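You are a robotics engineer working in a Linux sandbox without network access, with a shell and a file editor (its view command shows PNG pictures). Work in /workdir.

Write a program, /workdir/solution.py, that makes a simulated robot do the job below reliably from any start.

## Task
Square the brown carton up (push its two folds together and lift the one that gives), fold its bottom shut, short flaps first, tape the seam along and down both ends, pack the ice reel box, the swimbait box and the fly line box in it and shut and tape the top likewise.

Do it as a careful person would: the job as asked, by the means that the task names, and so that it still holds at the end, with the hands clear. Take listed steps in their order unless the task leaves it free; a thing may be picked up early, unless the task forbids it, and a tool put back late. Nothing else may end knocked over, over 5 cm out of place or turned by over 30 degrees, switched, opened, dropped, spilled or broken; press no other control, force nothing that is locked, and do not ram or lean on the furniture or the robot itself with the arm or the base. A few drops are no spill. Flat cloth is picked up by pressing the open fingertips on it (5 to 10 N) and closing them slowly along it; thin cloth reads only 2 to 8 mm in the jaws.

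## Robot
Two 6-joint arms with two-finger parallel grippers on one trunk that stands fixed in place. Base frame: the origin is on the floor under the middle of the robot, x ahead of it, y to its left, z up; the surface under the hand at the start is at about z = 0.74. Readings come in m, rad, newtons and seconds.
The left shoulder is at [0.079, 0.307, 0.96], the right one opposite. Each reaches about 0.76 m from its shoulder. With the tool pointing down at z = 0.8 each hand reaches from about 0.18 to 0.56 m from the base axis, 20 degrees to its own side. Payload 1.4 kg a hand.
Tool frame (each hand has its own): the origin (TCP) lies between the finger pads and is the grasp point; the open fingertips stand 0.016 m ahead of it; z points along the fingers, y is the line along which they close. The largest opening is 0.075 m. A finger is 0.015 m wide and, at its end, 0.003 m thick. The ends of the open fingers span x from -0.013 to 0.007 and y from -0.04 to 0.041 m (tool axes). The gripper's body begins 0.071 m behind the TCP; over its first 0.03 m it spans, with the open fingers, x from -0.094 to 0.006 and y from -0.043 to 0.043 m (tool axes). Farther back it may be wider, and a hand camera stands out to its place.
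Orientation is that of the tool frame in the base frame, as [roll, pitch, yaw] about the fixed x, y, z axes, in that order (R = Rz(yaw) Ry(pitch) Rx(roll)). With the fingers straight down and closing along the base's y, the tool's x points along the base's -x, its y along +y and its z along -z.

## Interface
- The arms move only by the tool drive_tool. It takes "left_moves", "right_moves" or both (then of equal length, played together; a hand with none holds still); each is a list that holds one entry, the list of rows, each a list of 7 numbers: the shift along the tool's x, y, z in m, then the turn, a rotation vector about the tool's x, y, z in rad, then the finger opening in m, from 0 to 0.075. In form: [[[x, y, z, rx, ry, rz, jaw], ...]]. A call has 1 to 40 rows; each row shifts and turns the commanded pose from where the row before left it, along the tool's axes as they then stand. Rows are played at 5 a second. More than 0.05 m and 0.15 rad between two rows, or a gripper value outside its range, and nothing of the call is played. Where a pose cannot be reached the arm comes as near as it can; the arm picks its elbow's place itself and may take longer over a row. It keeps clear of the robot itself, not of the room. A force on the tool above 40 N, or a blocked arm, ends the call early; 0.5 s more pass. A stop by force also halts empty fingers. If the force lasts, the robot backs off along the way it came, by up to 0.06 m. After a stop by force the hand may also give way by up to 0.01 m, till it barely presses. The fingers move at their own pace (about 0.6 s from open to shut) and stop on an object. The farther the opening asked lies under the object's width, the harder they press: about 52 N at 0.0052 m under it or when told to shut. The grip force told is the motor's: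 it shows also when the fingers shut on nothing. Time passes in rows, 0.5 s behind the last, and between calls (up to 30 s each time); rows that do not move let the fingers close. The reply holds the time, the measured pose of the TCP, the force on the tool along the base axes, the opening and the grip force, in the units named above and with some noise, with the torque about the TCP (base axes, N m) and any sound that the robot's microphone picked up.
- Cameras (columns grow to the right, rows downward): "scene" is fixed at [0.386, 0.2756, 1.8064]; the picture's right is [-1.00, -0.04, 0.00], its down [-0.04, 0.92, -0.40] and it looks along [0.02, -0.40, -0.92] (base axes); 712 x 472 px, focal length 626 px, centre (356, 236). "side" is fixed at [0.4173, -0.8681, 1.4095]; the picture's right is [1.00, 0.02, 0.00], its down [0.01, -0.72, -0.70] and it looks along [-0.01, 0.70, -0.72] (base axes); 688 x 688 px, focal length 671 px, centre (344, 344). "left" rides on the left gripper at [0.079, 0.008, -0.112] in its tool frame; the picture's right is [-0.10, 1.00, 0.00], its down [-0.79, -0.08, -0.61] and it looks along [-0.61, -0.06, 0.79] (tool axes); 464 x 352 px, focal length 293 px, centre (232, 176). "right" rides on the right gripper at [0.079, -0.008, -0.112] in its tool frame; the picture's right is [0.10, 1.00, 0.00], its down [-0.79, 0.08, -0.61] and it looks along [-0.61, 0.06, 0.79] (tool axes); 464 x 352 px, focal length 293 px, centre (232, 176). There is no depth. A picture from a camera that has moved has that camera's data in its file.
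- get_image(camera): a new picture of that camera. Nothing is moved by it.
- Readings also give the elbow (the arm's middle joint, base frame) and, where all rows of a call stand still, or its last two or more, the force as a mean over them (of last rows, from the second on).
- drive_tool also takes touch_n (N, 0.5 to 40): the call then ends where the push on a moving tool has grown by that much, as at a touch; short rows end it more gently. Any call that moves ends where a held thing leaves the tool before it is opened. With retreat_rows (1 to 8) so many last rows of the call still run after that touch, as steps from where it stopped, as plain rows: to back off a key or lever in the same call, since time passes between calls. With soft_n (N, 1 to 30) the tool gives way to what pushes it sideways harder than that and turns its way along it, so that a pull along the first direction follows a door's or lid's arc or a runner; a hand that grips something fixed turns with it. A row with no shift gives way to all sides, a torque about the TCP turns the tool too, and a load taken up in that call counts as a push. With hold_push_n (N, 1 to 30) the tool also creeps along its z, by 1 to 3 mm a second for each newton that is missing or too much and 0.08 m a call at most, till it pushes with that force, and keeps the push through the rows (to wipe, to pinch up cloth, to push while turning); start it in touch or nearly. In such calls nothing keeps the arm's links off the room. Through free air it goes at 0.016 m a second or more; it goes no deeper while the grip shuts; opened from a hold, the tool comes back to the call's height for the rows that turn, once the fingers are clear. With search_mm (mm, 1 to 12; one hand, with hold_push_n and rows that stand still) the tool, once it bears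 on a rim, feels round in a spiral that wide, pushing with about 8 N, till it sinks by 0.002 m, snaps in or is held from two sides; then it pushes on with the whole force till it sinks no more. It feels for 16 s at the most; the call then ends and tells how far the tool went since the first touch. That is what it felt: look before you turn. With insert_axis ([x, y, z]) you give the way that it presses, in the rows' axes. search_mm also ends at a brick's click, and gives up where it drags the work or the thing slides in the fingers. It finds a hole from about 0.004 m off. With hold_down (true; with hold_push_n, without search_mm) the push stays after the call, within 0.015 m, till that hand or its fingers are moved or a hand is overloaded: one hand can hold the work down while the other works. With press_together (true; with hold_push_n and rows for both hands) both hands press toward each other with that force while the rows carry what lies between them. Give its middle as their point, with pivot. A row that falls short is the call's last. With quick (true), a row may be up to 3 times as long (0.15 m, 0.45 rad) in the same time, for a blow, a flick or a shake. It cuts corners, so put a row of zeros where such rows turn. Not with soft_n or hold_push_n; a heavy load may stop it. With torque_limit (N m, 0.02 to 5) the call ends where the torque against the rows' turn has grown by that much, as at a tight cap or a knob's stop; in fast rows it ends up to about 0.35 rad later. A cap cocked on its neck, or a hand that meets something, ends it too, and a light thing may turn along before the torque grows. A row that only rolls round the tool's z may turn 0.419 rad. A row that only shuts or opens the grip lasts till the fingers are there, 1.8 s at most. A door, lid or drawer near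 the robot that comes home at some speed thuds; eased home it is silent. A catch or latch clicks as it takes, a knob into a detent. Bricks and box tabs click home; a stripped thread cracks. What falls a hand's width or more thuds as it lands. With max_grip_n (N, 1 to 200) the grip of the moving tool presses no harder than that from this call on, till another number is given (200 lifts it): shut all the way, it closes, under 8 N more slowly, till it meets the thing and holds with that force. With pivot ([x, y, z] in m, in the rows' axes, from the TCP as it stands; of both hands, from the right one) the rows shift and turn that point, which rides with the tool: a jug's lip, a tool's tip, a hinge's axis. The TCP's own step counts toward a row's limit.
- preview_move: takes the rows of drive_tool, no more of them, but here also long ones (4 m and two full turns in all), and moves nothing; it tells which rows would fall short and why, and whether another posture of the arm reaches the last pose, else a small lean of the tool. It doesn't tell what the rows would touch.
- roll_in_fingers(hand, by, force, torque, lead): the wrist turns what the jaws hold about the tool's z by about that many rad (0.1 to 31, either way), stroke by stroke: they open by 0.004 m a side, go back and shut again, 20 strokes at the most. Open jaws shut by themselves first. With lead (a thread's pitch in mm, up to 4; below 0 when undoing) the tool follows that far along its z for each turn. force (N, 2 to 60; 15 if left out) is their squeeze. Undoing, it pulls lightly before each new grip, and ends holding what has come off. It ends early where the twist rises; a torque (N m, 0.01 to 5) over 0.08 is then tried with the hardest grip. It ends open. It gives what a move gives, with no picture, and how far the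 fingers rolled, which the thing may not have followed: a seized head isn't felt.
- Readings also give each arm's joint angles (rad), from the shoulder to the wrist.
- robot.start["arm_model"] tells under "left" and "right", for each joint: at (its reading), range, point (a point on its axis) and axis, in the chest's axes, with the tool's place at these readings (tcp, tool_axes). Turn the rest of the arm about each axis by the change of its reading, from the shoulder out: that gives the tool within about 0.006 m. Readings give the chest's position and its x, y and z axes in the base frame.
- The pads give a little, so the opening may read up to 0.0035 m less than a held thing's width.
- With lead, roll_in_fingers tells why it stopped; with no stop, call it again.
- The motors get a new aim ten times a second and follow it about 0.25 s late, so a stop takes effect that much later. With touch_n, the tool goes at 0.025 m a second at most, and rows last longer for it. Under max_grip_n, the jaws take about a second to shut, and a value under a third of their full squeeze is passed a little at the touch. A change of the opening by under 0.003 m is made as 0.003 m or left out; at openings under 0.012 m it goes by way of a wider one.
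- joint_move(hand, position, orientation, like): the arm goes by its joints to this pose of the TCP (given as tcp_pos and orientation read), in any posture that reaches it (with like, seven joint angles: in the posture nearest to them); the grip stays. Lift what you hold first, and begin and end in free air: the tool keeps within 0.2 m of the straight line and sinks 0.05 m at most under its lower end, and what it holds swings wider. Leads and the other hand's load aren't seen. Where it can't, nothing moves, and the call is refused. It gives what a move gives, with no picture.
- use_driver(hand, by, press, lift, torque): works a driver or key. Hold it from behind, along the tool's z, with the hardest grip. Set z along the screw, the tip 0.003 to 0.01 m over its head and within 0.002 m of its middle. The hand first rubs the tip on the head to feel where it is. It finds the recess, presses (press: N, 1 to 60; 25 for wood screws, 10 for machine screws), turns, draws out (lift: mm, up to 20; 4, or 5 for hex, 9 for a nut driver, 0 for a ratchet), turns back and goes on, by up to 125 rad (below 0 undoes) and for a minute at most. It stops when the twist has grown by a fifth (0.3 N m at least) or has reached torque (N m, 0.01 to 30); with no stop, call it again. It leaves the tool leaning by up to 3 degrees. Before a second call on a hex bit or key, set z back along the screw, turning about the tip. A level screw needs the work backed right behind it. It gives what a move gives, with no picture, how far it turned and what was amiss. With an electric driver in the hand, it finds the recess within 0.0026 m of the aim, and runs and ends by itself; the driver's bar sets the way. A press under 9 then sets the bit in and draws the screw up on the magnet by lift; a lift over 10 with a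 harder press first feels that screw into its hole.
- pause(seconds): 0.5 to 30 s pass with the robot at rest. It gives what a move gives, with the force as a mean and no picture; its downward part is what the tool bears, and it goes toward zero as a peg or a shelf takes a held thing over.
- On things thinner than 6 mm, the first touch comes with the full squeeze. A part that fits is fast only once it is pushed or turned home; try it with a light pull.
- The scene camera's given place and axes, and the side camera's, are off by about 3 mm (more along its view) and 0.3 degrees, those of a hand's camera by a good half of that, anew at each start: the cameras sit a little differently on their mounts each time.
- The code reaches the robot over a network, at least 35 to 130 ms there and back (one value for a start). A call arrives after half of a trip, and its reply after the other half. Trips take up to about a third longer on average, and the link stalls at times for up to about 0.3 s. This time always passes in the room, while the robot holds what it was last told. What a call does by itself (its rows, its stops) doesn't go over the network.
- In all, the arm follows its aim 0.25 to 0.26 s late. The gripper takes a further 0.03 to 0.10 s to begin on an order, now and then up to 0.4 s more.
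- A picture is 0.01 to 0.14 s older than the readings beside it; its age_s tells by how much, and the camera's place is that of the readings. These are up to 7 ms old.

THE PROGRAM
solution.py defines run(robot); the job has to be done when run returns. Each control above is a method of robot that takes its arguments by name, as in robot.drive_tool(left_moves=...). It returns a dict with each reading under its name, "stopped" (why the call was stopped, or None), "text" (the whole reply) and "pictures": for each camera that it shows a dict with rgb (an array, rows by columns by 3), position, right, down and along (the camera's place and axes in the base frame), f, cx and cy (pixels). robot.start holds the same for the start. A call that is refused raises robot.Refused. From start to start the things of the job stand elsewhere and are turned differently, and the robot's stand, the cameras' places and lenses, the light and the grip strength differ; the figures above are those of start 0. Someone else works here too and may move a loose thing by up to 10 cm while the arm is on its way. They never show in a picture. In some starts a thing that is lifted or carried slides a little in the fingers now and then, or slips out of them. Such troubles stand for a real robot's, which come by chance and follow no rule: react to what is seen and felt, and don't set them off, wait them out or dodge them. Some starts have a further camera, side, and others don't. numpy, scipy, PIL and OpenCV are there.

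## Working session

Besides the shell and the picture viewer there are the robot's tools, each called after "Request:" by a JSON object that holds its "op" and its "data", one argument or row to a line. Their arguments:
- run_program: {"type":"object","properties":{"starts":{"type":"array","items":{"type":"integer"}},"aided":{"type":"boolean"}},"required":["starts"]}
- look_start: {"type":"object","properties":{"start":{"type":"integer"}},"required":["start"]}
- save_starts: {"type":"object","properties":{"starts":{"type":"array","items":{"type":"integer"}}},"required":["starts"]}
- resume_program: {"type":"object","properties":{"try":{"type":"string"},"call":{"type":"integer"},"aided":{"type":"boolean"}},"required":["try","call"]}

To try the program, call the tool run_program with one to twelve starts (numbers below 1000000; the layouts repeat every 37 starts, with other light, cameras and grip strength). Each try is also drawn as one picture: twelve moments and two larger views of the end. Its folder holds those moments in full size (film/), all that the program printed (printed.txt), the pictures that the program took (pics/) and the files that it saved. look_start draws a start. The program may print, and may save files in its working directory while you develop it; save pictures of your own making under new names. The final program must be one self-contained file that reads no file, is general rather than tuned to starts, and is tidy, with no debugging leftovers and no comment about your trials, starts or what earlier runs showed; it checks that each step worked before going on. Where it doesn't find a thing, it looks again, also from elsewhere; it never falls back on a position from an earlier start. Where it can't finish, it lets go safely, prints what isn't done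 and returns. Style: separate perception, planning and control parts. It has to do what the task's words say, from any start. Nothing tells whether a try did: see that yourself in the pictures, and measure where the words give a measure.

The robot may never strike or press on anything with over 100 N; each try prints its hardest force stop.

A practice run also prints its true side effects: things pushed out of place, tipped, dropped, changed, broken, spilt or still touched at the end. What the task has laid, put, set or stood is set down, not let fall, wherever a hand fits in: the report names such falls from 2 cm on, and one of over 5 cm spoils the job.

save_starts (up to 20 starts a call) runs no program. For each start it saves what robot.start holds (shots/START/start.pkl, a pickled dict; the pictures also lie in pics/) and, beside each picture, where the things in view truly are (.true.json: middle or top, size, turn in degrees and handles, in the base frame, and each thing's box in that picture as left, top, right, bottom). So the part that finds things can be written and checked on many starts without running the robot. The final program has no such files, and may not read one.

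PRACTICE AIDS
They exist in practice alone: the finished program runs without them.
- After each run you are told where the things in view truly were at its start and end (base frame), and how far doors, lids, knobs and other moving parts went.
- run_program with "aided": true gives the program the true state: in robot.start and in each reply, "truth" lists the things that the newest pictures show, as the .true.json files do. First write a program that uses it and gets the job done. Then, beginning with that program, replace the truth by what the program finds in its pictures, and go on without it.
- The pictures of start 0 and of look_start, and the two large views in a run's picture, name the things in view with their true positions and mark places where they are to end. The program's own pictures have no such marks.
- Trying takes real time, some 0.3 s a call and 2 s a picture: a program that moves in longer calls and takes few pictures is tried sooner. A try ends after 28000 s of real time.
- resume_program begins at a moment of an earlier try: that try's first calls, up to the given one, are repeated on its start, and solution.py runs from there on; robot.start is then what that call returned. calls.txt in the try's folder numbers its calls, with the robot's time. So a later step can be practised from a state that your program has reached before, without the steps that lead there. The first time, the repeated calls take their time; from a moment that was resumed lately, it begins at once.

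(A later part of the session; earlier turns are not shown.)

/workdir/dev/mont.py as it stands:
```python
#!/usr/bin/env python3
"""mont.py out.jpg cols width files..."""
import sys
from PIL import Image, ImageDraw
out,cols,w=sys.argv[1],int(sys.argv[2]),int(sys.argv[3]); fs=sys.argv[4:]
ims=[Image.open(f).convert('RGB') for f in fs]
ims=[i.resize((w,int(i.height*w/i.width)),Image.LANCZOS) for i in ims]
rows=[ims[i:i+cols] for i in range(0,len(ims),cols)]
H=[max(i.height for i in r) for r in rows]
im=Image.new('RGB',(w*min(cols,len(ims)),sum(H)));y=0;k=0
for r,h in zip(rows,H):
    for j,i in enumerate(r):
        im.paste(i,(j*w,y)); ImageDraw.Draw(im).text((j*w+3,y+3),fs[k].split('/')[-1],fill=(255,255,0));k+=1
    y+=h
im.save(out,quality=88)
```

View /workdir/v/b.jpg

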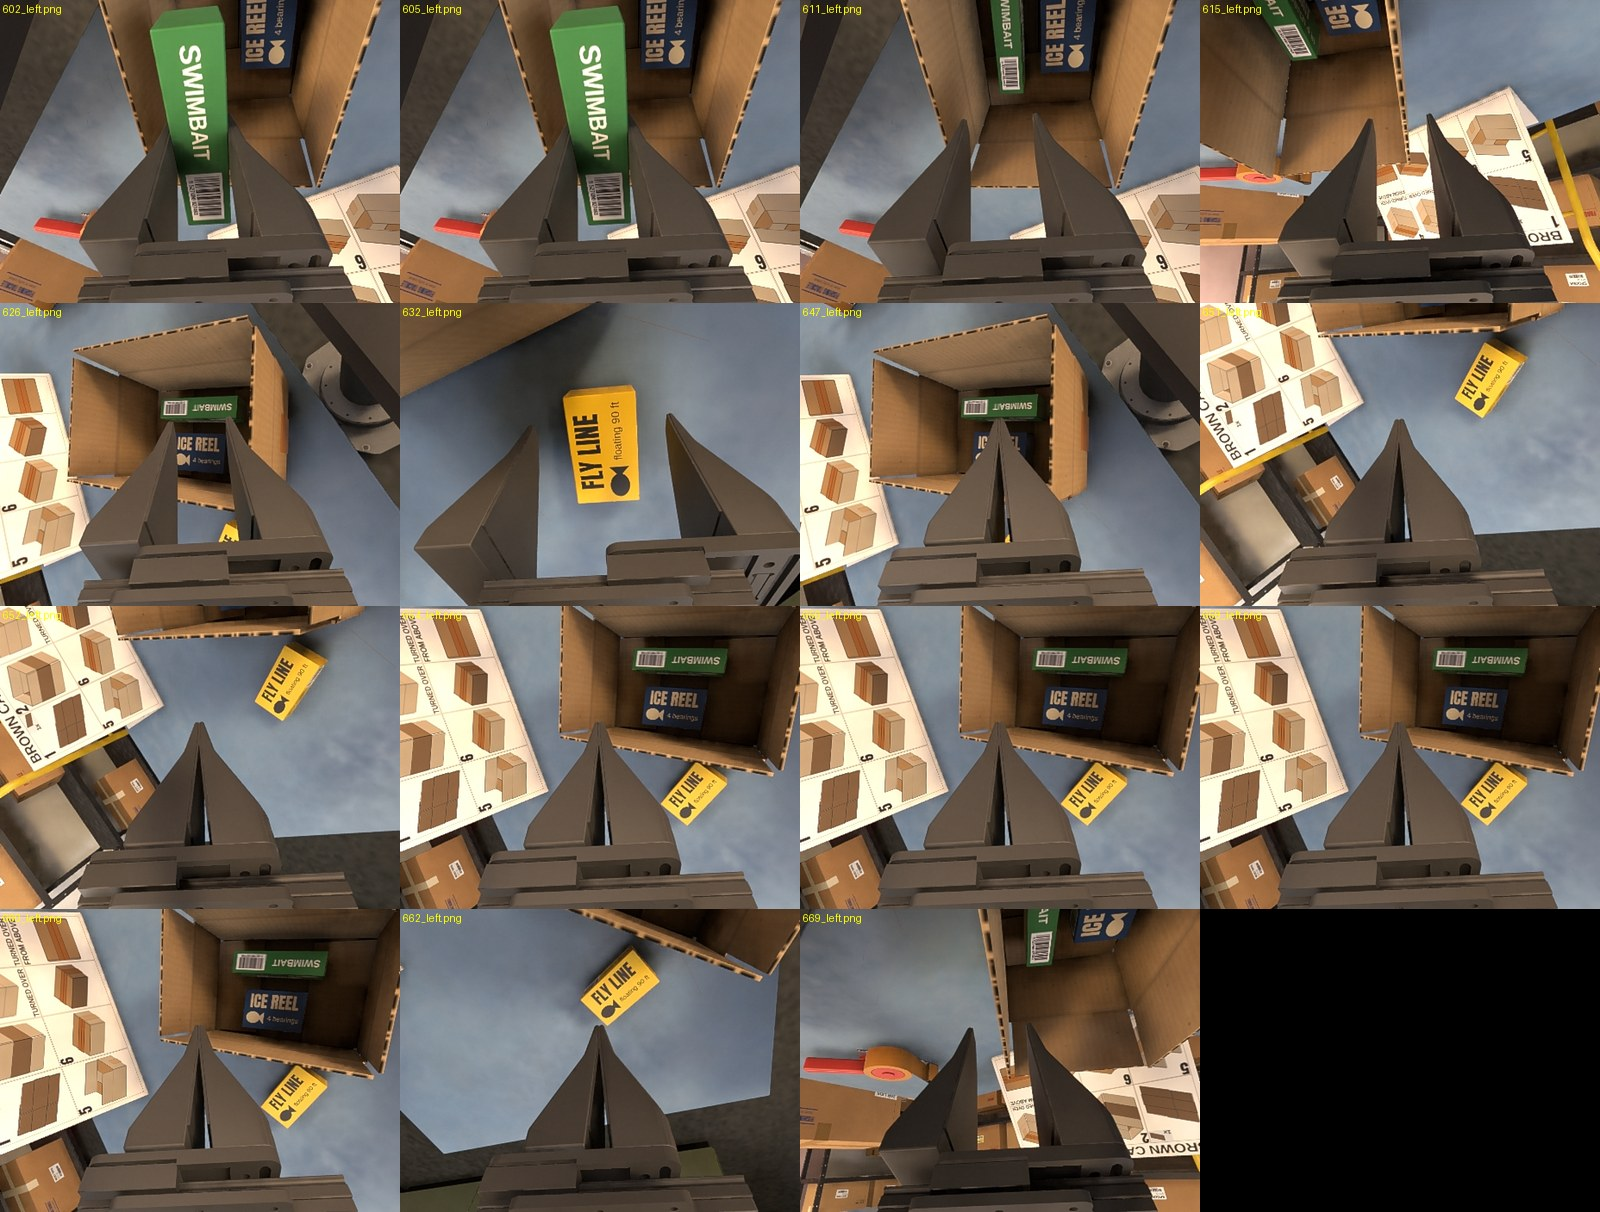

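```bash
cd /workdir; cat src/22_shapes.py src/40_scene.py
```

```text
# ----------------------------------------------------------------------------------------------
# Shapes of the things. A carton's frame lies amid its walls, x along the seam, z toward the end at work
# ----------------------------------------------------------------------------------------------

TABLE = 0.74
BOARD, FLAP = 0.0035, 0.0764
INSIDE, OUTSIDE = vec(0.22, 0.15), vec(0.227, 0.157, 0.101)
SIDES = (X, -X, Y, -Y)
SHORTS, LONGS = (0, 1), (2, 3)
SHUT = np.pi / 2
LID = 0.0524
FLAT = 2 * DEG
CARTON, GUN, LEAFLET = "brown carton", "tape gun", "leaflet"
ITEMS = {"ice reel box": ("blue", (0.085, 0.056, 0.04)),
         "fly line box": ("yellow", (0.09, 0.052, 0.035)),
         "swimbait box": ("green", (0.125, 0.045, 0.03))}
HANDLE, ROLL, ROLLER = vec(-0.091, -0.017, 0), vec(0.036, 0.0085, 0), vec(0.1415, -0.0505, 0)
ROLL_RADIUS, ROLLER_RADIUS, GUN_WIDTH, GUN_WEIGHT, GUN_WEIGHT_POINT = 0.054, 0.012, 0.058, 4.0, vec(0.02, 0, 0)
GUN_ON_HUB = rot(-4 * DEG * Y) @ rot(np.pi * X)
GUN_ON_EDGE = [rot(over * SHUT * X) @ rot(pitch * DEG * Z) for over, pitch in ((-1, -21), (-1, 27), (-1, 47), (1, 7))]
CORNERS = np.column_stack(grid(*[[-1, 1]] * 3))


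class Block:
    """A box."""

    def __init__(self, frame, size):
        self.frame, self.half = frame, np.asarray(size, float) / 2

    def corners(self):
        return apply(self.frame, CORNERS * self.half)

    def local(self, points):
        return (points - self.frame[:3, 3]) @ self.frame[:3, :3]

    def distance(self, points):
        beyond = np.abs(self.local(points)) - self.half
        outside = np.maximum(beyond, 0)
        return np.sqrt(dot(outside, outside)) + np.minimum(beyond.max(axis=-1), 0)

    def hides(self, eye, points):
        """Whether the box lies between the eye and each point."""
        start, way = self.local(eye), self.local(points) - self.local(eye) + 1e-12
        first, second = (-self.half - start) / way, (self.half - start) / way
        enters, leaves = np.minimum(first, second).max(axis=-1), np.maximum(first, second).min(axis=-1)
        return (enters < leaves) & (enters < 1) & (leaves > 0)

    def balls(self, pitch=0.04):
        """Balls that fill the box."""
        radius = min(self.half.min(), pitch / 2)
        ticks = [np.linspace(radius - h, h - radius, int(np.ceil(2 * (h - radius) / pitch)) + 1) for h in self.half]
        points = np.column_stack(grid(*ticks))
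        return np.column_stack([apply(self.frame, points), np.full(len(points), radius)])

    def rim(self, inset, pitch):
        """Points a little within the box's edges."""
        half = np.maximum(self.half - inset, 0)
        points = np.column_stack(grid(*[np.linspace(-h, h, int(np.ceil(2 * h / pitch)) + 1) for h in half]))
        return apply(self.frame, points[np.isclose(np.abs(points), half).sum(axis=1) >= 2])


def moved(frame, blocks, grown=0.0):
    return [Block(frame @ block.frame, 2 * (block.half + grown)) for block in blocks]


def disc(middle, radius, height, strips=6):
    size = 2 * radius * np.cos(np.pi / 2 / strips), 2 * radius * np.sin(np.pi / 2 / strips), height
    return [Block(upright(middle, np.pi * k / strips), size) for k in range(strips)]


def crease(side):
    """The middle of the upper crease of the wall that faces this way."""
    return side * (np.append(INSIDE, 0) + BOARD) / 2 + Z * (0.0467 if side[0] else 0.0506)


def span(side):
    return INSIDE[1] if side[0] else INSIDE[0]


def wall(side):
    return Block(pose(crease(side) * (1, 1, 0), np.column_stack([Z, cross(side, Z), side])),
                 (2 * crease(side)[2], span(side), BOARD))


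def flap(side, angle, end=1):
    """A flap of the upper (1) or lower (-1) end; its x runs out from the crease and its z faces outward."""
    out, face = swung(end * Z, -side, angle), swung(side, end * Z, angle)
    return Block(pose(crease(side) * (1, 1, end) + out * FLAP / 2, np.column_stack([out, cross(face, out), face])),
                 (FLAP, span(side) - 2 * BOARD, BOARD))


def lying(place, opened):
    """The frame of a carton that lies on a long wall at this place, whose x runs to the fold that lifts."""
    height = BOARD + INSIDE[1] / 2 * np.sin(opened)
    return place @ pose(height * Z + INSIDE[1] / 2 * np.cos(opened) * X, np.column_stack([X, Z, -Y]))


class Thing:
    """Something on the table: coloured parts to know it by, screens that may hide these, solid blocks, and a pose."""

    screens = ()

    def __init__(self, name, parts, solids, screens=()):
        self.name, self.parts, self.solids, self.screens = name, parts, solids, screens
        self.frame = None

    def blocks(self, grown=0.0):
        return [] if self.frame is None else moved(self.frame, self.solids, grown)

    def corners(self):
        return np.vstack([block.corners() for block in self.solids])

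    def hull(self):
        low, high = self.corners().min(axis=0), self.corners().max(axis=0)
        return Block(self.frame @ pose((low + high) / 2), high - low)

    def load(self, grip):
        """The thing as balls in the frame of the tool that holds it so."""
        return np.vstack([block.balls(0.03) for block in moved(inverse(grip), self.solids)])

    def resting(self, frames):
        """These poses, raised or lowered onto the table."""
        return shifted(frames, (TABLE - apply(frames, self.corners())[..., 2].min(axis=-1))[..., None] * Z)


class Carton(Thing):
    """Four walls that may lean, with flaps at both ends; their angles are in the order of SIDES."""

    def __init__(self, lean=FLAT - SHUT, upper=(0, 0, 0, 0), lower=(0, 0, 0, 0), frame=None):
        self.lean, self.upper, self.lower = lean, vec(*upper), vec(*lower)
        hinge = -INSIDE[1] / 2 * Y
        skew = INSIDE[1] * (swung(Y, -X, lean) - Y)
        self.seats = [shifted(turned(pose(), lean * Z, hinge + side * INSIDE[0] / 2), -skew / 2) if side[0]
                      else pose(skew * side[1] / 2) for side in SIDES]
        solids = [moved(seat, [wall(side), flap(side, high), flap(side, low, -1)])
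                  for seat, side, high, low in zip(self.seats, SIDES, upper, lower)]
        super().__init__(CARTON, {"card": sum(solids, [])}, sum(solids, []))
        self.frame = frame

    def changed(self, **changes):
        return Carton(**{"lean": self.lean, "upper": self.upper, "lower": self.lower, "frame": self.frame, **changes})

    def folded(self, flaps, angle):
        return self.changed(upper=np.where(np.isin(range(4), flaps), angle, self.upper))

    def seat(self, index):
        """The frame in which one wall and its flaps lie as they would in a square carton."""
        return self.frame @ self.seats[index]

    def without_flap(self, index):
        return [block for k, block in enumerate(self.blocks()) if k != 3 * index + 1]

    def squared(self, index):
        """The carton with its walls square, and one of them where it is."""
        return self.changed(lean=0, frame=self.seat(index))

    def place(self):
        """Where the lower wall of a lying carton is."""
        return self.frame @ inverse(lying(pose(), self.lean + SHUT))

    def is_flat(self):
        return self.lean < 2 * FLAT - SHUT

    def stands(self):
        return self.frame[2, 2] > 0.7

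    def half_turned(self):
        """The same carton, described with its x and y reversed."""
        order = [1, 0, 3, 2]
        return Carton(self.lean, self.upper[order], self.lower[order], self.frame @ pose(axes=rot(np.pi * Z)))

    def rightward(self):
        """The same carton, described with its x toward the robot's right."""
        return self.half_turned() if self.frame[1, 0] > 0 else self

    def like(self, frame):
        """The same carton, described so that it rests as at this pose and is turned least from it."""
        return min(self, self.half_turned(),
                   key=lambda twin: gap(twin.frame, frame)[1] - 4 * twin.frame[2, :3] @ frame[2, :3])

    def other_end(self):
        """The same carton, described with the other end as the one at work."""
        order = [0, 1, 3, 2]
        return Carton(-self.lean, self.lower[order], self.upper[order], self.frame @ pose(axes=rot(np.pi * X)))


def opening_stages(place):
    """The carton lying at a place: squared up, half open and flat."""
    return [Carton(opened - SHUT, frame=lying(place, opened)) for opened in (85 * DEG, 45 * DEG, FLAT)]


def item(name):
    colour, size = ITEMS[name]
    return Thing(name, {colour: [Block(pose(), size)]}, [Block(pose(), size)])


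def tape_gun():
    """Its x runs from the handle to the nose; it lies on its steel plate, with z up."""
    handle = Block(pose(HANDLE), (0.125, 0.022, 0.032))
    nose = [Block(pose((0.107, -0.035, 0)), (0.036, 0.055, GUN_WIDTH)), Block(pose(ROLLER), (0.024, 0.024, GUN_WIDTH))]
    plate = Block(pose((0.03, 0, -0.028)), (0.15, 0.058, 0.002))
    rounded_handle = [Block(pose(HANDLE), size) for size in ((0.125, 0.022, 0.026), (0.125, 0.014, 0.034))]
    return Thing(GUN, {"red": rounded_handle + disc(ROLL + 0.0225 * Z, 0.0375, 0.003)},
                 [handle] + nose + disc(ROLL, ROLL_RADIUS, GUN_WIDTH, strips=3),
                 [plate] + disc(ROLL - 0.004 * Z, 0.052, 0.044, strips=3))


def quarters_over(frame):
    """By how many quarter turns about its handle a gun has rolled from lying hub up."""
    return round(np.arctan2(frame[2, 1], frame[2, 2]) / SHUT)


def leaflet():
    """A board that leans back from its lower edge, with a stand behind it."""
    up = swung(Z, X, 24 * DEG)
    board = Block(pose(0.1475 * up, np.column_stack([up, Y, cross(up, Y)])), (0.295, 0.42, 0.002))
    return Thing(LEAFLET, {"paper": [board]}, [board, Block(pose((0.145, 0, 0.1)), (0.11, 0.42, 0.2))])


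# ----------------------------------------------------------------------------------------------
# Planning: the scene, and the rating of moves. A worth is the least margin of any joint, in rad,
# or the least clearance, with a centimetre counted as a quarter of a radian
# ----------------------------------------------------------------------------------------------

AMPLE, PER_METRE, LEAST = 0.4, 25, 0.04


class Mishap(Exception):
    """A step has gone wrong; it may be tried again."""


class Moved(Mishap):
    """A thing has turned out to be elsewhere."""


class NoWay(Mishap):
    """The arms cannot do a step with the things where they are."""


class Stuck(Exception):
    """A step cannot be done."""


class Scene:
    """What is known of the table and of the things on it."""

    def __init__(self):
        self.things, self.table = {}, None

    @property
    def carton(self):
        return self.things[CARTON]

    def put(self, thing):
        self.things[thing.name] = thing

    def having(self, *things):
        """A copy of the scene in which these things are otherwise."""
        twin = copy.copy(self)
        twin.things = {**self.things, **{thing.name: thing for thing in things}}
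        return twin

    def without(self, *names):
        twin = copy.copy(self)
        twin.things = {name: thing for name, thing in self.things.items() if name not in names}
        return twin

    @contextlib.contextmanager
    def wary_of(self, thing):
        """Pictures from afar may mislead, so the hands also keep clear of where a thing was thought to be."""
        if gap(thing.frame, self.things[thing.name].frame)[0] > 0.025:
            self.put(at(Thing("doubt", {}, [at(thing, pose()).hull()]), thing.frame))
        try:
            yield
        finally:
            self.things.pop("doubt", None)

    def blocks(self, *but):
        """The things as obstacles, a carton as its hull."""
        groups = [[thing.hull()] if name == CARTON else thing.blocks(0.008 * (name == LEAFLET))
                  for name, thing in self.things.items() if name not in but]
        return sum(groups, [])

    def hiding(self, name):
        """What may hide a thing from a camera."""
        return TRUNK + PLINTHS + [block for other, thing in self.things.items() if other != name
                                  for block in thing.blocks()]

    def inland(self, points):
        """How far points lie within the table's edges."""
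        return -(points[..., :2] @ self.table[:, :2].T + self.table[:, 2]).max(axis=-1)


def attitudes(tilts, step=20):
    """Tool orientations with the fingers leaning by these angles from straight down, every way round."""
    tilt, azimuth, roll = grid(np.array(tilts) * DEG, *[np.arange(0, 360, step) * DEG] * 2)
    along, level = swung(-Z, swung(X, Y, azimuth), tilt), swung(Y, -X, azimuth)
    return tool_axes(along, swung(level, cross(along, level), roll))[(tilt > 0) | (azimuth == 0)]


def worth(hand, tools, opening, blocks, load=None, slack=0.0, score=None):
    """The worth of each candidate; tools are stacked by moment, then by candidate. Slack adds to the clearance."""
    tools = np.asarray(tools)
    reach = reach_margin(hand, tools).min(axis=0)
    score = np.minimum(reach - 0.6 * np.maximum(reach - AMPLE / 2, 0), AMPLE if score is None else score)
    for moment in tools:
        keep = np.flatnonzero(score > 0)
        for part in np.array_split(keep, len(keep) // 500 + 1) if len(keep) else ():
            balls = arm_balls(hand, moment[part], opening, load)
            room = np.minimum(clearance(balls, blocks) + slack, own_room(balls) / 2)
            score[part] = np.minimum(score[part], PER_METRE * room)
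    return score


def best(score, what):
    index = np.unravel_index(np.argmax(score), np.shape(score))
    if np.asarray(score)[index] < LEAST:
        raise NoWay("the arms find no way to " + what)
    return index if len(index) > 1 else index[0]


def some(places, what):
    if not len(places):
        raise NoWay("there is no place " + what)
    return places


def best_plan(planner, choices):
    """The best plan that a planner makes for any of these choices. A plan begins with its worth."""
    plans, failure = [], None
    for choice in choices:
        try:
            plans.append(planner(choice))
        except Mishap as mishap:
            failure = mishap
    if not plans:
        raise failure
    return max(plans, key=lambda plan: plan[0])


def planned_worth(planner, *arguments):
    """The worth of what a planner makes of its task; zero where it finds no way."""
    try:
        return planner(*arguments)[0]
    except Mishap:
        return 0


def apart(first, second):
    """The worth of the gap between the two arms."""
    return 5 * (spacing(first[..., 1::2, :], second[..., 1::2, :]) - 0.025)


def best_pair(tools, scores, openings, what, count=40):
    """For each hand the index of its candidate, so that both are good and the arms stay apart."""
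    picks, balls = {}, {}
    for hand in HANDS:
        order = np.argsort(-scores[hand])[:max(np.sum(scores[hand] > scores[hand].max() / 2), 1)]
        picks[hand] = order[np.unique(np.int32(np.linspace(0, 1, count) ** 2 * (len(order) - 1)))]
        balls[hand] = arm_balls(hand, np.asarray(tools[hand])[:, picks[hand]], openings[hand])
    gaps = np.min([apart(left[:, None], right) for left, right in zip(*balls.values())], axis=0)
    left, right = (scores[hand][picks[hand]] for hand in HANDS)
    score = np.minimum(np.minimum.outer(left, right), gaps) + 0.02 * np.add.outer(left, right)
    return {hand: picks[hand][index] for hand, index in zip(HANDS, best(score, what))}, score.max()


class Stroke:
    """Tool poses in turn, each with the force that a point of the tool is to push with there."""

    def __init__(self, hand, tools, forces=(0, 0, 0), points=TIP):
        self.hand, self.tools = hand, np.asarray(tools)
        self.forces, self.points = (np.broadcast_to(values, (len(tools), 3)) for values in (forces, points))

    def moved(self, shift):
        return Stroke(self.hand, shift @ self.tools, self.forces @ shift[:3, :3].T, self.points)

    def aims(self):
        return [pressing(self.hand, *moment) for moment in zip(self.tools, self.forces, self.points)]
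```

```bash
cd /workdir; cat src/47_plan_gun.py | sed -n 60,140p; grep -n "^def \|^class " src/10_geometry.py src/32_finding.py src/25_clearance.py; grep -n "def resting_attitudes" -A16 src/32_finding.py; grep -n "def refined" -A45 src/32_finding.py; cat dev/mk.sh; cat exp/sqlog.py
```

```text
def plan_topple(scene, side=1):
    """The worth of tipping a gun on edge onto its plate (side 1) or hub, the stroke on its roll, and its pose then."""
    gun = scene.things[GUN]
    middle, upper = apply(gun.frame, ROLL), side * gun.frame[:3, 2]
    foot = middle * (1, 1, 0) + TABLE * Z - GUN_WIDTH / 2 * upper
    goal, = some(gun_spots(scene, turned(gun.frame, SHUT * cross(upper, Z), foot)[None], 0.003), "to tip the " + GUN)
    start = middle + ROLL_RADIUS * Z - 0.012 * upper
    return *best_plan(lambda hand: drag_on_gun(scene, hand, start, -0.065 * upper, gun.blocks()[:1]), HANDS), goal


def plan_drag(scene):
    """A stroke that draws a gun beyond a grip's reach toward where it is handy; and its pose then.

    On edge, it would roll away under the fingers, so it is laid flat first.
    """
    gun = scene.things[GUN]
    if quarters_over(gun.frame) % 2 and planned_worth(plan_topple, scene, -1):
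        return plan_topple(scene, -1)[1:]
    top = apply(gun.frame, ROLL) * (1, 1, 2) - TABLE * Z
    length, turn = grid(vec(0.05, 0.08, 0.12), np.arange(0, 360, 15) * DEG)
    ways = length[:, None] * swung(X, Y, turn)
    gains = slide_gains(scene, GUN, ways)

    def drag(choice):
        hand, k = choice
        score, stroke = drag_on_gun(scene, hand, top, ways[k])
        return score + 4 * gains[k], stroke, shifted(gun.frame, ways[k])

    return best_plan(drag, itertools.product(HANDS, np.argsort(-gains)[:6]))[1:]


def gun_stands(scene, home, grip):
    """Poses beside the work from which the gun can be taken with this grip, the best first."""
    spots = spots_in((0.27, 0.56), (-0.62, -0.39), 0.025)
    frames = gun_spots(scene, scattered(home, spots, np.arange(0, 101, 12) * DEG), 0.03)
    distance, angle = gap(frames, home)
    score = gun_worth(scene, frames, grip)
    rating = np.minimum(score, 0.22) - 0.3 * distance - 0.03 * angle - np.maximum(frames[:, 1, 3] + 0.46, 0)
    order = np.argsort(-rating)
    return some(frames[order[score[order] > 2 * LEAST][:60]], "to lay the " + GUN)


def open_spots(scene, axes, turns):
    """Poses with free table all round for a gun with these axes, turned by these angles; those most inland first."""
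    spots = spots_in((0.3, 0.58), (-0.6, -0.3), 0.04)
    frames = gun_spots(scene, scattered(scene.things[GUN].resting(pose(axes=axes)), spots, turns * DEG), 0.04)
    frames = frames[scene.inland(apply(frames, HANDLE - 0.06 * X)) > 0.015]
    return some(frames[np.argsort(-scene.inland(frames[:, :3, 3]))], "to lay the " + GUN)


def righting_poses(scene):
    """Poses in which a gun that has fallen on its edge or hub tips a quarter turn toward lying hub up, when let go.

    On its edge, it is left with its handle toward the robot, in reach for the next quarter turn.
    """
    over = quarters_over(scene.things[GUN].frame)
    if abs(over) == 2:
        return open_spots(scene, rot(-104 * DEG * X) @ rot(-12 * DEG * Z), np.arange(-90, 1, 15))
    return open_spots(scene, rot(over * 20 * DEG * X), np.arange(0, 360, 30))


def plan_gun_shift(scene, goals):
    """A grip with which the gun can be taken where it is and laid down at one of the goals; and that goal."""
    grips, costs = gun_grips(scene.things[GUN])
    score = np.minimum(gun_worth(scene, scene.things[GUN].frame, grips), gun_worth(scene, goals[:, None], grips))
    rating = 1 + np.minimum(score, 0.2) - costs - np.linspace(0, 0.07, len(goals))[:, None]
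    goal, grip = best(some(np.where(score > LEAST, rating, 0), "to lay the " + GUN), "move the " + GUN)
    return grips[grip], goals[goal]


def plan_righting(scene):
    """A grip and a goal that right a fallen gun by a quarter turn, or else lay it where that can be done next."""
    gun, goals = scene.things[GUN], righting_poses(scene)
    with contextlib.suppress(NoWay):
        return plan_gun_shift(scene, goals)
    grips = gun_grips(gun)[0]
    grips = some(grips[gun_worth(scene, goals[:, None], grips).max(axis=0) > 1.5 * LEAST], "to right the " + GUN)
    stands = open_spots(scene, gun.frame[:3, :3], np.arange(0, 360, 30))
    return plan_gun_shift(scene, stands[gun_worth(scene, stands[:, None], grips).max(axis=1) > 3 * LEAST])


src/10_geometry.py:30:def vec(*values):
src/10_geometry.py:34:def unit(v):
src/10_geometry.py:38:def dot(a, b):
src/10_geometry.py:42:def cross(a, b):
src/10_geometry.py:46:def swung(first, second, angle):
src/10_geometry.py:52:def heading(direction):
src/10_geometry.py:56:def rot(rotvec):
src/10_geometry.py:63:def rotvec_of(matrix):
src/10_geometry.py:67:def pose(position=(0, 0, 0), axes=np.eye(3)):
src/10_geometry.py:73:def upright(position, yaw):
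src/10_geometry.py:77:def inverse(frame):
src/10_geometry.py:82:def apply(frame, points):
src/10_geometry.py:89:def shifted(frame, by):
src/10_geometry.py:93:def turned(frame, rotvec, about):
src/10_geometry.py:97:def between(first, second, share):
src/10_geometry.py:103:def gap(first, second):
src/10_geometry.py:109:def tool_axes(along, toward_camera):
src/10_geometry.py:116:def placed(point, axes, at):
src/10_geometry.py:121:def grid(*ranges):
src/32_finding.py:14:def read_pose(reading, hand):
src/32_finding.py:18:def nudged(frame, values):
src/32_finding.py:23:def weights_of(lines):
src/32_finding.py:28:def drifts_of(lines):
src/32_finding.py:33:class Calibration:
src/32_finding.py:92:class Fit:
src/32_finding.py:100:def best_fit(fits):
src/32_finding.py:104:def at(thing, frame):
src/32_finding.py:110:def variants(thing, holder=None):
src/32_finding.py:132:def refined(views, thing, hiding, narrowing=NARROWING, holder=None):
src/32_finding.py:158:def board_edges(boards, ends=(1,)):
src/32_finding.py:168:def edge_evidence(view, points, outward, normals, hiding):
src/32_finding.py:183:def seen_through(view, boards, hiding):
src/32_finding.py:191:def with_flap_read(views, carton, index, hiding, trust=2.0):
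src/32_finding.py:212:def tape_contrasts(views, carton):
src/32_finding.py:232:def likeliest(views, thing, frames, inset, pitch, count=1):
src/32_finding.py:251:def scattered(frame, spots, turns):
src/32_finding.py:257:def spots_in(xs, ys, pitch):
src/32_finding.py:261:def spots_with(views, colour, height, count):
src/32_finding.py:271:def guesses(views, thing, attitudes):
src/32_finding.py:290:def roll_evidence(views, gun):
src/32_finding.py:300:def find(views, thing, attitudes, hiding):
src/32_finding.py:309:def resting_attitudes(thing):
src/32_finding.py:320:def nearest_twin(thing, frame):
src/32_finding.py:330:def right_way_round(views, carton):
src/32_finding.py:345:def find_table(views):
src/25_clearance.py:24:def with_radii(points, radii):
src/25_clearance.py:28:def moved_balls(frame, balls):
src/25_clearance.py:32:def arm_balls(hand, tool, opening, load=None):
src/25_clearance.py:44:def clearance(balls, blocks):
src/25_clearance.py:49:def spacing(first, second):
src/25_clearance.py:56:def own_room(balls):
src/25_clearance.py:63:def joint_line(start, end, step=0.04):
src/25_clearance.py:68:def shortened(line, tools_along, is_open, random, rounds=150):
src/25_clearance.py:84:def free_path(hand, start, goal, rooms, wanted=0.025, attempts=1500):
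309:def resting_attitudes(thing):
310-    """The ways in which a thing may lie on the table."""
311-    if thing.name in ITEMS:
312-        return [np.eye(3), rot(SHUT * X), rot(SHUT * Y)]
313-    if thing.name == GUN:
314-        return [np.eye(3), GUN_ON_HUB, *GUN_ON_EDGE]
315-    if thing.is_flat():
316-        return [thing.frame[:3, :3]]
317-    return [np.eye(3), rot(SHUT * X), rot(np.pi * X)]
318-
319-
320-def nearest_twin(thing, frame):
321-    """Of a thing's poses that look alike, the one that is turned least from this frame."""
322-    if thing.name == GUN or gap(thing.frame, frame)[1] < SHUT:
323-        return thing
324-    twin = at(thing, nudged(thing.frame, (0, 0, np.pi)))
325-    if thing.name == CARTON and not thing.is_flat():
132:def refined(views, thing, hiding, narrowing=NARROWING, holder=None):
133-    """Fit a thing to the views from nearby: on the table, or in the fingers of a tool at the holder's pose.
134-
135-    No camera is known exactly, so each view may drift a little across its line of sight.
136-    """
137-    shape, own_spread = variants(thing, holder)
138-    count, spread = len(own_spread), np.append(own_spread, np.repeat([view.doubt for view in views], 2))
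139-    values = np.zeros(len(spread))
140-    (colour, _), = thing.parts.items()
141-
142-    def seen(trial):
143-        variant = shape(trial[:count])
144-        return moved(variant.frame, variant.parts[colour])
145-
146-    def misses(trial):
147-        blocks = seen(trial)
148-        return np.concatenate([line.misses(blocks) for line in lines])
149-
150-    for within in narrowing:
151-        blocks, screens = seen(values), moved(shape(values[:count]).frame, thing.screens)
152-        lines = [Outline(view, blocks, hiding + screens).search(colour, within, drift)
153-                 for view, drift in zip(views, values[count:].reshape(-1, 2))]
154-        values = adjust(misses, weights_of(lines), values, spread, within / 3, drifts_of(lines))
155-    return Fit(shape(values[:count]), *agreement(lines, misses(values) + drifts_of(lines) @ values[count:]))
156-
157-
158-def board_edges(boards, ends=(1,)):
159-    """Points along the sides and the far or near end of boards, the way off the board there, and its normal."""
160-    across, along = np.linspace(-0.92, 0.92, 12), np.linspace(-0.3, 0.9, 5)
161-    edges = [(end * X, across[:, None] * Y) for end in ends] + [(side * Y, along[:, None] * X) for side in (-1, 1)]
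162-    points, outward = np.vstack([out + run for out, run in edges]), np.vstack([out + 0 * run for out, run in edges])
163-    return (np.array([apply(board.frame, points * board.half) for board in boards]),
164-            np.array([outward @ board.frame[:3, :3].T for board in boards]),
165-            np.array([[board.frame[:3, 2]] for board in boards]))
166-
167-
168-def edge_evidence(view, points, outward, normals, hiding):
169-    """How plainly card ends at each of these points: from a little below zero to one; zero out of sight or edge-on."""
170-    contrast = 0
171-    for offset in (0.003, 0.006):
172-        inside, outside = (view.project(points + sense * offset * outward) for sense in (-1, 1))
173-        shade = np.log(sample(view.light, inside) / sample(view.light, outside))
174-        card = sample(view.like("card"), inside)
175-        change = 2.5 * np.abs(shade) + 1 - sample(view.like("card"), outside)
176-        contrast += card * np.minimum(change, 1) - 0.3 * (1 - card)
177-    facing = dot(unit(view.frame[:3, 3] - points), normals)
#!/bin/bash
# mk.sh [KEY=value ...] : development build.  RESUME=runs/x/state_k.pkl STOP=n NO_SIDE=1 KEEP=1 EXTRA=file
cd /workdir; RESUME=; STOP=99; NO_SIDE=0; KEEP=0; EXTRA=; SPLIT=; for a in "$@"; do eval "$a"; done
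{ cat src/*.py; echo "RESUME='/workdir/$RESUME';STOP_BEFORE=$STOP;NO_SIDE=$NO_SIDE;KEEP_VIEWS=$KEEP;SPLIT='$SPLIT'"; cat dev/wrap.py $EXTRA; } > solution.py; python3 -c "import ast;ast.parse(open('solution.py').read())"
import glob,re,sys
import numpy as np
ok=[];bad=[]
for f in sorted(glob.glob('runs/'+(sys.argv[1] if len(sys.argv)>1 else '1[0-2]')+'*/log.txt')):
    L=open(f).read().split('\n'); idx=[i for i,l in enumerate(L) if re.search(r'\] square:\d+ \| l.*\| r',l)]
    for a in idx[::1]:
        if 'w2 ' not in L[a] and not re.search(r' w[3-9]\?? ',L[a]) and 'w2?' not in L[a]: continue
        B=[l for l in L[a:a+14] if re.search(r'square:|!|PRINT|pause',l) and 'travel' not in l][:7]
        (ok if any(re.search(r'pause \(8,\) w13[45]',l) for l in B) else bad).append((f[5:-8],B))
def short(l): return re.sub(r' b [0-9? -]* t [0-9? -]*@',' @',re.sub(r'^\[\S+ \S+ square:\d+','',l))[:250]
print(len(ok),len(bad))
def col(k,pat): 
    v=[re.search(pat,B[k]) for _,B in ok if len(B)>k]; return np.array([[float(x) for x in m.group(1).split()] for m in v if m])
for k,n in ((1,'lift'),(2,'steady'),(4,'over')):
    for nm,pat in (('e',r'r\[[^]]*\] e\[([^]]*)\]'),('F',r'r\[[^]]*\] e\[[^]]*\] \S+ F\[([^]]*)\]')):
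        print(n,nm,np.percentile(col(k,pat),[0,5,50,95,100],axis=0).T[1:].tolist())
for f,B in bad[-7:]:
    print('==',f)
    for l in B[:6]: print('  ',short(l))
```

```bash
cd /workdir; sed -n 104,131p src/32_finding.py; sed -n 320,330p src/32_finding.py; sed -n 38,59p src/47_plan_gun.py; cat dev/wrap.py | head -150; python3 exp/sqlog.py | head -8; grep -n "square:" runs/122_start253/log.txt | cut -c1-330 | head -20
```

```text
def at(thing, frame):
    twin = copy.copy(thing)
    twin.frame = frame
    return twin


def variants(thing, holder=None):
    """The thing as a function of the values that pictures can correct, and how far each may be off."""
    if holder is not None:
        seat = inverse(holder) @ thing.frame
        return lambda values: at(thing, holder @ pose(values[:3], rot(values[3:6])) @ seat), GRIP_DOUBT
    if thing.name == GUN and quarters_over(thing.frame) % 2:
        return (lambda values: at(thing, nudged(thing.frame, values) @ turned(pose(), values[3] * Z, ROLL)),
                np.append(PLACE_DOUBT, 6 * DEG))
    if not isinstance(thing, Carton) or thing.is_flat():
        return lambda values: at(thing, nudged(thing.frame, values)), PLACE_DOUBT

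    unbent, braced = np.abs(thing.upper) < 12 * DEG, max(*thing.upper[:2], *thing.lower[:2]) > 80 * DEG
    lean, upper = thing.lean * (not braced), thing.upper * ~unbent

    def shape(values):
        carton = thing.changed(lean=lean + values[3], upper=upper + values[4:])
        return at(carton, carton.resting(nudged(thing.frame, values)))

    loose = np.select([unbent, np.abs(upper - SHUT) < 12 * DEG], [2, 1], 8) if thing.stands() else np.ones(4)
    return shape, np.concatenate([PLACE_DOUBT, np.append(2 if braced else 5 if thing.stands() else 20, loose) * DEG])


def nearest_twin(thing, frame):
    """Of a thing's poses that look alike, the one that is turned least from this frame."""
    if thing.name == GUN or gap(thing.frame, frame)[1] < SHUT:
        return thing
    twin = at(thing, nudged(thing.frame, (0, 0, np.pi)))
    if thing.name == CARTON and not thing.is_flat():
        twin = thing.half_turned()
    return min(thing, twin, key=lambda other: gap(other.frame, frame)[1])


def right_way_round(views, carton):


def gun_spots(scene, frames, room):
    """Those poses at which the gun lies on the table and clear of other things."""
    balls = moved_balls(frames, scene.things[GUN].load(pose()))
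    free = clearance(balls, scene.blocks(GUN) + TRUNK) > room
    return frames[free & (scene.inland(apply(frames, [ROLL, ROLLER])).min(axis=1) > 0.01)]


def drag_on_gun(scene, hand, start, way, blocks=()):
    """The worth of pressing the fingertips on a spot of the gun and drawing them along a way, and that stroke.

    Fingers that lean far, and more so toward their edge, slide on their smooth backs.
    """
    axes, spots = attitudes(range(0, 61, 10), 20), start + np.linspace(0, 1, 4)[:, None] * way
    score = worth(hand, [placed(TIP, axes, spot) for spot in (start + 0.03 * Z, *spots)], 0,
                  [*scene.blocks(GUN), *blocks, TABLE_BLOCK])
    holds = np.minimum(-axes[:, 2, 2], 0.87) - 0.5 * np.maximum(np.abs(axes[:, 2, 0]) - 0.45, 0)
    rating = np.where(score > LEAST, np.minimum(score, 0.2) + holds, 0)
    return rating.max(), pressed_along(hand, axes[best(rating, "reach the " + GUN)], spots, 10)



# ======================= development wrapper (not part of the program) =======================
import pickle, sys, types, glob, time, traceback, os, builtins
np.set_printoptions(precision=3, suppress=True, linewidth=220)
def wrap(angle, period=2 * np.pi): return (angle + period / 2) % period - period / 2
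class Dev:
    truth = {}; fresh = (); calls = 0; clock = 0; log = None; job = None; nview = 0
def dlog(*a):
    print(f'[{Dev.calls} {Dev.clock:.0f}s]', *a, file=Dev.log, flush=True)
class Spy:
    def __init__(s, robot):
        s.robot = robot; s.start = robot.start; s.Refused = robot.Refused; s.note(robot.start)
        if NO_SIDE and 'side' in s.start.get('pictures', {}):
            s.start = dict(s.start); s.start['pictures'] = {k: v for k, v in s.start['pictures'].items() if k != 'side'}
    def note(s, r):
        Dev.clock = r.get('clock', Dev.clock)
        for t in r.get('truth') or []:
            n = t['name'].replace('red ', ''); o = Dev.truth.get(n)
            if o and (n in ITEMS or n == GUN) and n not in [v[0] for v in (Dev.job.rig.held.values() if Dev.job else ())] and (np.linalg.norm(np.subtract(t['centre'], o['centre'])) > .004 or abs(t['yaw'] - o['yaw']) > 3):
                dlog('   MOVED', n, o['centre'], o['yaw'], '->', t['centre'], t['yaw'], t['tilt'])
        for t in r.get('truth') or []: Dev.truth[t['name'].replace('brown carton ', '').replace('red ', '')] = t
        Dev.fresh = [t['name'].replace('brown carton ', '').replace('red ', '') for t in r.get('truth') or []]
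    def __getattr__(s, name):
        def call(**kw):
            r = getattr(s.robot, name)(**kw); Dev.calls += 1; s.note(r)
            if name != 'get_image':
                ex = [l for l in r['text'].split('\n') if l and not l.startswith(('left_', 'right_', 'clock', 'chest', 'left joints', 'right joints', 'stops so far'))]
                if ex: dlog('   !', ex)
            return r
        return call
def state():
    T = Dev.truth
    if 'brown carton' not in T: return ''
    g = lambda n: (f"{T[n]['now']:.0f}" + ('' if n in Dev.fresh else '?')) if n in T else '-'
    c = T['brown carton']
    return f"w{g('right wall')} b " + ' '.join(g(n + ' bottom flap') for n in ('left', 'right', 'front', 'back')) + ' t ' + ' '.join(g(n + ' top flap') for n in ('left', 'right', 'front', 'back')) + f" @{c['centre'][0]:.3f},{c['centre'][1]:.3f},{c['centre'][2]:.3f} y{c['yaw']:.0f} t{c['tilt']:.0f}"
def xyy(f): return f"({f[0,3]:.3f},{f[1,3]:.3f},{f[2,3]:.3f},{heading(f[:3,0])/DEG:.0f})"
def error(thing):
    T = Dev.truth
    if thing.name not in T: return 'no truth'
    t = T[thing.name]; stale = '' if thing.name in Dev.fresh else '(stale)'
    if thing.name == CARTON:
        mine = [thing.blocks()[k].frame[:3, 3] for k in (6, 9)]
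        e = min((m - t['centre'] for m in mine), key=np.linalg.norm)
        ax = np.array(T['front bottom flap']['axis']) if 'front bottom flap' in T else swung(X, Y, t['yaw'] * DEG)
        return f"err{(1000*e).round(1)} {wrap(heading(thing.frame[:3,0])-heading(ax),np.pi)/DEG:+.1f}d lean{thing.lean/DEG:.1f} up{(thing.upper/DEG).round()} {stale} {state()}"
    return f"err{(1000*(thing.frame[:3,3]-t['centre'])).round(1)} {wrap(heading(thing.frame[:3,0])-t['yaw']*DEG,2*np.pi if thing.name==GUN else np.pi)/DEG:+.1f}d tilt{t['tilt']} {stale}"
def caller(skip=('follow', 'play', 'f', 'travel', 'look', 'rest', 'make_way')):
    f = sys._getframe(2); names = []
    while f and f.f_code.co_name in skip: names.append(f.f_code.co_name); f = f.f_back
    return f'{f.f_code.co_name}:{f.f_lineno}' + ('>travel' if 'travel' in names else '')
def patch(cls, name, after):
    old = getattr(cls, name)
    def f(s, *a, **k):
        r = old(s, *a, **k); after(s, r, *a, **k); return r
    setattr(cls, name, f)
def true_blocks():
    out = {}
    for n, t in Dev.truth.items():
        if 'pivot' in t:
            c, a = np.array(t['centre']), unit(np.array(t['axis'], float)); o = c - t['pivot']; o = unit(o - a * (o @ a))
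            short = n.split()[0] in ('left', 'right')
            size = (FLAP, (0.143 if short else 0.213), BOARD) if 'flap' in n else ((0.15, 0.0934, BOARD) if short else (0.22, 0.101, BOARD))
            out[''.join(w[0] for w in n.split()) + ('' if n in Dev.fresh else '?')] = Block(pose(c, np.column_stack([o, a, cross(o, a)])), size)
        elif n in ITEMS and t['tilt'] < 10: out[n[:3]] = Block(upright(vec(*t['centre']), t['yaw'] * DEG), ITEMS[n][1])
        elif n == GUN and t['tilt'] < 10:
            for k, b in enumerate(moved(upright(vec(*t['centre']), t['yaw'] * DEG), tape_gun().solids)): out[f'gun{min(k,2)}' + "'" * (k - 2)] = b
    out['table'] = TABLE_BLOCK
    return out
def contacts(rig, h, near=.003):
    balls = rig.balls(h); o = ''
    for n, b in true_blocks().items():
        if h in rig.held and n[:3] in rig.held[h][0]: continue
        d = b.distance(balls[:, :3]) - balls[:, 3]
        for g, sl in (('f', FINGERS), ('P', PALM), ('L', LINKS), ('H', slice(59, None))):
            if len(d[sl]) and d[sl].min() < near: k = d[sl].argmin(); o += f" {g}{k % 15 if g == 'f' else k}:{n}{1000*d[sl].min():+.0f}"
    return o
def after_follow(s, r, paths, *a, **k):
    o = caller()
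    for h in paths:
        d = inverse(s.sent[h]) @ read_pose(s.reading, h)
        o += f" | {h[0]}{s.at(h)[:3,3]} e{(1000*(read_pose(s.reading,h)[:3,3]-s.sent[h][:3,3])).round()} {np.linalg.norm(rotvec_of(d))/DEG:.1f}d F{s.force(h).round()} g{1000*s.gap(h):.0f}{contacts(s, h)}"
        if h in s.held and s.held[h][0] in Dev.fresh:
            n, g = s.held[h]; f = s.at(h) @ inverse(g); o += f" held{(1000 * (np.array(Dev.truth[n]['centre']) - f[:3, 3]) @ s.at(h)[:3, :3]).round()}"
    dlog(o + (roller_note(s) if 'right' in paths else ''), '' if 'travel' in o else state())
patch(Rig, 'follow', after_follow)
_follow = Rig.follow
def f(s, paths, *a, **k):
    who = caller().split(':')[0]; n = len(next(iter(paths.values())))
    if who not in SPLIT.split(',') or n < 4 or 'travel' in caller(): return _follow(s, paths, *a, **k)
    for i in range(0, n, 2):
        r = _follow(s, {h: p[i:i + 2] for h, p in paths.items()}, *a, **k)
        if KEEP_VIEWS:
            c = 'side' if 'side' in s.calibration.cameras else 'scene'
            cv2.imwrite(f'snap_{Dev.calls:04d}.png', np.asarray(s.robot.get_image(camera=c)['pictures'][c]['rgb'], np.uint8)[..., ::-1])
    return r
Rig.follow = f
patch(Rig, 'set_fingers', lambda s, r, h, *a, **k: dlog('fingers', h, f"{1000*s.gap(h):.1f}mm {s.reading[h+'_gripper_force']}N"))
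patch(Rig, 'pause', lambda s, r, *a: dlog('pause', a, state()))
patch(Lookout, 'locate', lambda s, r, name, views, *a: dlog('LOC', name, xyy(r.frame), [v.camera[:2] for v in views], error(r)))
patch(Lookout, 'search', lambda s, r, thing, *a: dlog('FOUND', r.name, xyy(r.frame), error(r)))
patch(Lookout, 'inspect_flaps', lambda s, r, *a: dlog('FLAPS', xyy(s.scene.carton.frame), error(s.scene.carton)))
patch(Calibration, 'fit', lambda s, r, *a: dlog('CAL', r.hits, r.shown, [(s.offsets[h] / DEG).round(1) for h in HANDS], error(r.thing)))
_view_init = View.__init__
def view_init(s, camera, picture, calibration, arms):
    _view_init(s, camera, picture, calibration, arms)
    s.recipe = (int(np.asarray(picture['rgb'], np.int64).sum()), {k: v for k, v in picture.items() if k != 'rgb'}, [np.float32(a) for a in arms])
View.__init__ = view_init
def keep(kind, *what):
    with open('fits.pkl', 'ab') as h: Dump(h).dump((Dev.calls, kind, dict(Dev.truth), *what))
_refined = refined
def after_load(s, g, hand, *a, **k):
    n = s.rig.held[hand][0]; t = Dev.truth.get(n); f = s.scene.things[n].frame; o = ''
    if t:
        o = f"err{(1000*(f[:3,3]-t['centre']) @ f[:3,:3]).round(1)}"
        if n == GUN: o += f" handle{(1000*(apply(f,HANDLE)-t['handles'][0]) @ f[:3,:3]).round(1)}"
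    dlog('LOAD', n, g[:3, 3].round(4), g[:3, 2].round(3), o, '' if n in Dev.fresh else '(stale)')
patch(Lookout, 'inspect_load', after_load)
def refined(views, thing, *a):
    fit = _refined(views, thing, *a)
    if sys._getframe(1).f_code.co_name in ('glance', '<genexpr>', 'inspect_flaps', 'inspect_load') and sys._getframe(2).f_code.co_name != 'find':
        dlog('   fit', thing.name, fit.hits, fit.shown, f'{fit.share:.2f}'); keep('refined', views, thing, a, fit.thing)
    return fit
_find = find
def find(views, thing, *a):
    fit = _find(views, thing, *a); dlog('   find', thing.name, fit.hits, fit.shown, f'{fit.share:.2f}', len(views)); keep('find', views, thing, a, fit.thing); return fit
_wfr = with_flap_read
def with_flap_read(views, carton, index, hiding, trust=2.0):
    r = _wfr(views, carton, index, hiding, trust)
    if abs(r.upper[index] - carton.upper[index]) > 12 * DEG: dlog('   flap', index, round(carton.upper[index] / DEG), '->', round(r.upper[index] / DEG)); keep('flap', views, carton, (hiding, index, trust), r)
    return r
class Dump(pickle.Pickler):
    def persistent_id(s, o):
        if isinstance(o, Spy): return 'robot'
        if isinstance(o, View): return ('view', o.camera, o.frame, *o.recipe)
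        if isinstance(o, (type, types.FunctionType)) and globals().get(o.__name__) is o: return o.__name__
    def reducer_override(s, o):
        if globals().get(type(o).__name__) is type(o) and hasattr(o, '__dict__') and type(o).__module__ == Dev.__module__: return (object.__new__, (type(o),), o.__dict__)
        return NotImplemented
def dump(o, f):
    with open(f, 'wb') as h: Dump(h).dump(o)
    np.savetxt(f[:-3] + 'key', state_key(o[0].rig.reading))
def state_key(r): return vec(r['clock'] / 1000, *r['left_tcp_pos'], *r['right_tcp_pos'], *r['left_joint angles'], *r['right_joint angles'])
def undump(f, robot=None):
    class U(pickle.Unpickler):
        def persistent_load(s, p): return robot if p == 'robot' else globals()[p]
    return U(open(f, 'rb')).load()
def run(robot):
    Dev.log = open('log.txt', 'w'); spy = Spy(robot); first = 0; t0 = time.time()
    if robot.start['clock'] > 0:
63 5
lift e [[-15.0, -8.0, -6.0, -4.0, -3.0], [-4.0, -2.0, 0.0, 1.0, 1.0]]
lift F [[-3.0, -3.0, -2.0, -1.0, -1.0], [-1.0, 0.0, 3.0, 6.0, 8.0]]
steady e [[-2.0, 1.0, 8.0, 12.899999999999999, 17.0], [11.0, 13.0, 15.0, 16.0, 17.0]]
steady F [[-4.0, -4.0, -2.0, 0.0, 0.0], [20.0, 21.0, 23.0, 25.0, 27.0]]
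over e [[-12.0, -7.0, -4.0, 0.0, 3.0], [6.0, 12.0, 13.0, 14.899999999999999, 15.0]]
over F [[-8.0, -4.0, -3.0, -1.0, 0.0], [14.0, 17.0, 21.0, 24.0, 26.0]]
== 108_start304
111:[113 170s] square:3009 | l[0.442 0.07  0.751] e[1. 0. 4.] 0.3d F[-1.  2.  4.] g0 f1:table-4 | r[ 0.354 -0.31   0.767] e[ 0. -2.  5.] 0.7d F[-0. -0. 12.] g74 f1:table-2 w2 b 0 -0 0 0 t 0 -0 0 0 @0.414,-0.067,0.742 y-103 t0
112:[115 180s] square:3012 | l[0.437 0.058 0.749] e[-1. -6. 13.] 3.0d F[ 2.  3. 11.] g0 f4:lw-1 f0:table-6 | r[ 0.391 -0.144  0.92 ] e[-1. -6. -0.] 1.9d F[-1. -2. -1.] g74 f0:bw-3 f1:rw-2 w87 b 0 -0 0 0 t 0 -0 0 0 @0.415,-0.060,0.743 y-103 t1
113:[116 182s] square:3013 | r[ 0.391 -0.143  0.918] e[ 0.  4. 14.] 2.5d F[ 2. -2. 24.] g74 f1:bw+0 f0:rw-5 w89 b 0 -0 0 0 t 0 -0 0 0 @0.415,-0.060,0.743 y-103 t1
114:[117 185s] square:3014 | l[0.466 0.178 0.882] e[1. 1. 1.] 0.2d F[-3. -0. -1.] g0 w90 b 0 -0 0 0 t 0 -0 0 0 @0.415,-0.060,0.742 y-103 t0
115:[118 190s] square:3015 | r[ 0.413 -0.035  0.868] e[-4. -4. 13.] 0.9d F[ 0. -3. 22.] g74 f0:bw-3 f1:rw-3 w135 b 0 -0 0 0 t 0 -0 0 0 @0.413,-0.068,0.742 y-103 t0
117:[120 204s] square:3017 | r[ 0.381 -0.186  0.945] e[-0.  1.  0.] 0.7d F[ 0.  0. -1.] g74 w82 b 0 -0 0 0 t 0 -0 0 0 @0.410,-0.083,0.742 y-104 t0
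```

```bash
cd /workdir; P=runs/121_start247/pics; ls $P | grep _left.png | tr '\n' ' ' | cut -c1-900; python3 dev/mont.py v/b.jpg 5 320 $(ls $P/*_left.png | awk -F'pics/' '{split($2,a,"_"); if (a[1]>38 && a[1]<150) print $0}' | head -20)
```

```text
000_left.png 009_left.png 013_left.png 015_left.png 018_left.png 020_left.png 024_left.png 047_left.png 066_left.png 072_left.png 080_left.png 087_left.png 094_left.png 100_left.png 108_left.png 125_left.png 159_left.png 170_left.png 189_left.png 196_left.png 203_left.png 206_left.png 232_left.png 239_left.png 246_left.png 249_left.png 260_left.png 270_left.png 297_left.png 306_left.png 313_left.png 318_left.png 344_left.png 348_left.png 359_left.png 367_left.png 374_left.png 379_left.png 403_left.png 407_left.png 414_left.png 419_left.png 431_left.png 440_left.png 447_left.png 452_left.png 457_left.png 466_left.png 489_left.png 495_left.png 500_left.png 508_left.png 515_left.png 521_left.png 527_left.png 532_left.png 539_left.png 547_left.png 566_left.png 572_left.png 581_left.png 584_left.png 590_left.png 595_left.png 602_left.png 605_left.png 611_left.png 615_left.png 626_left.png 632
```

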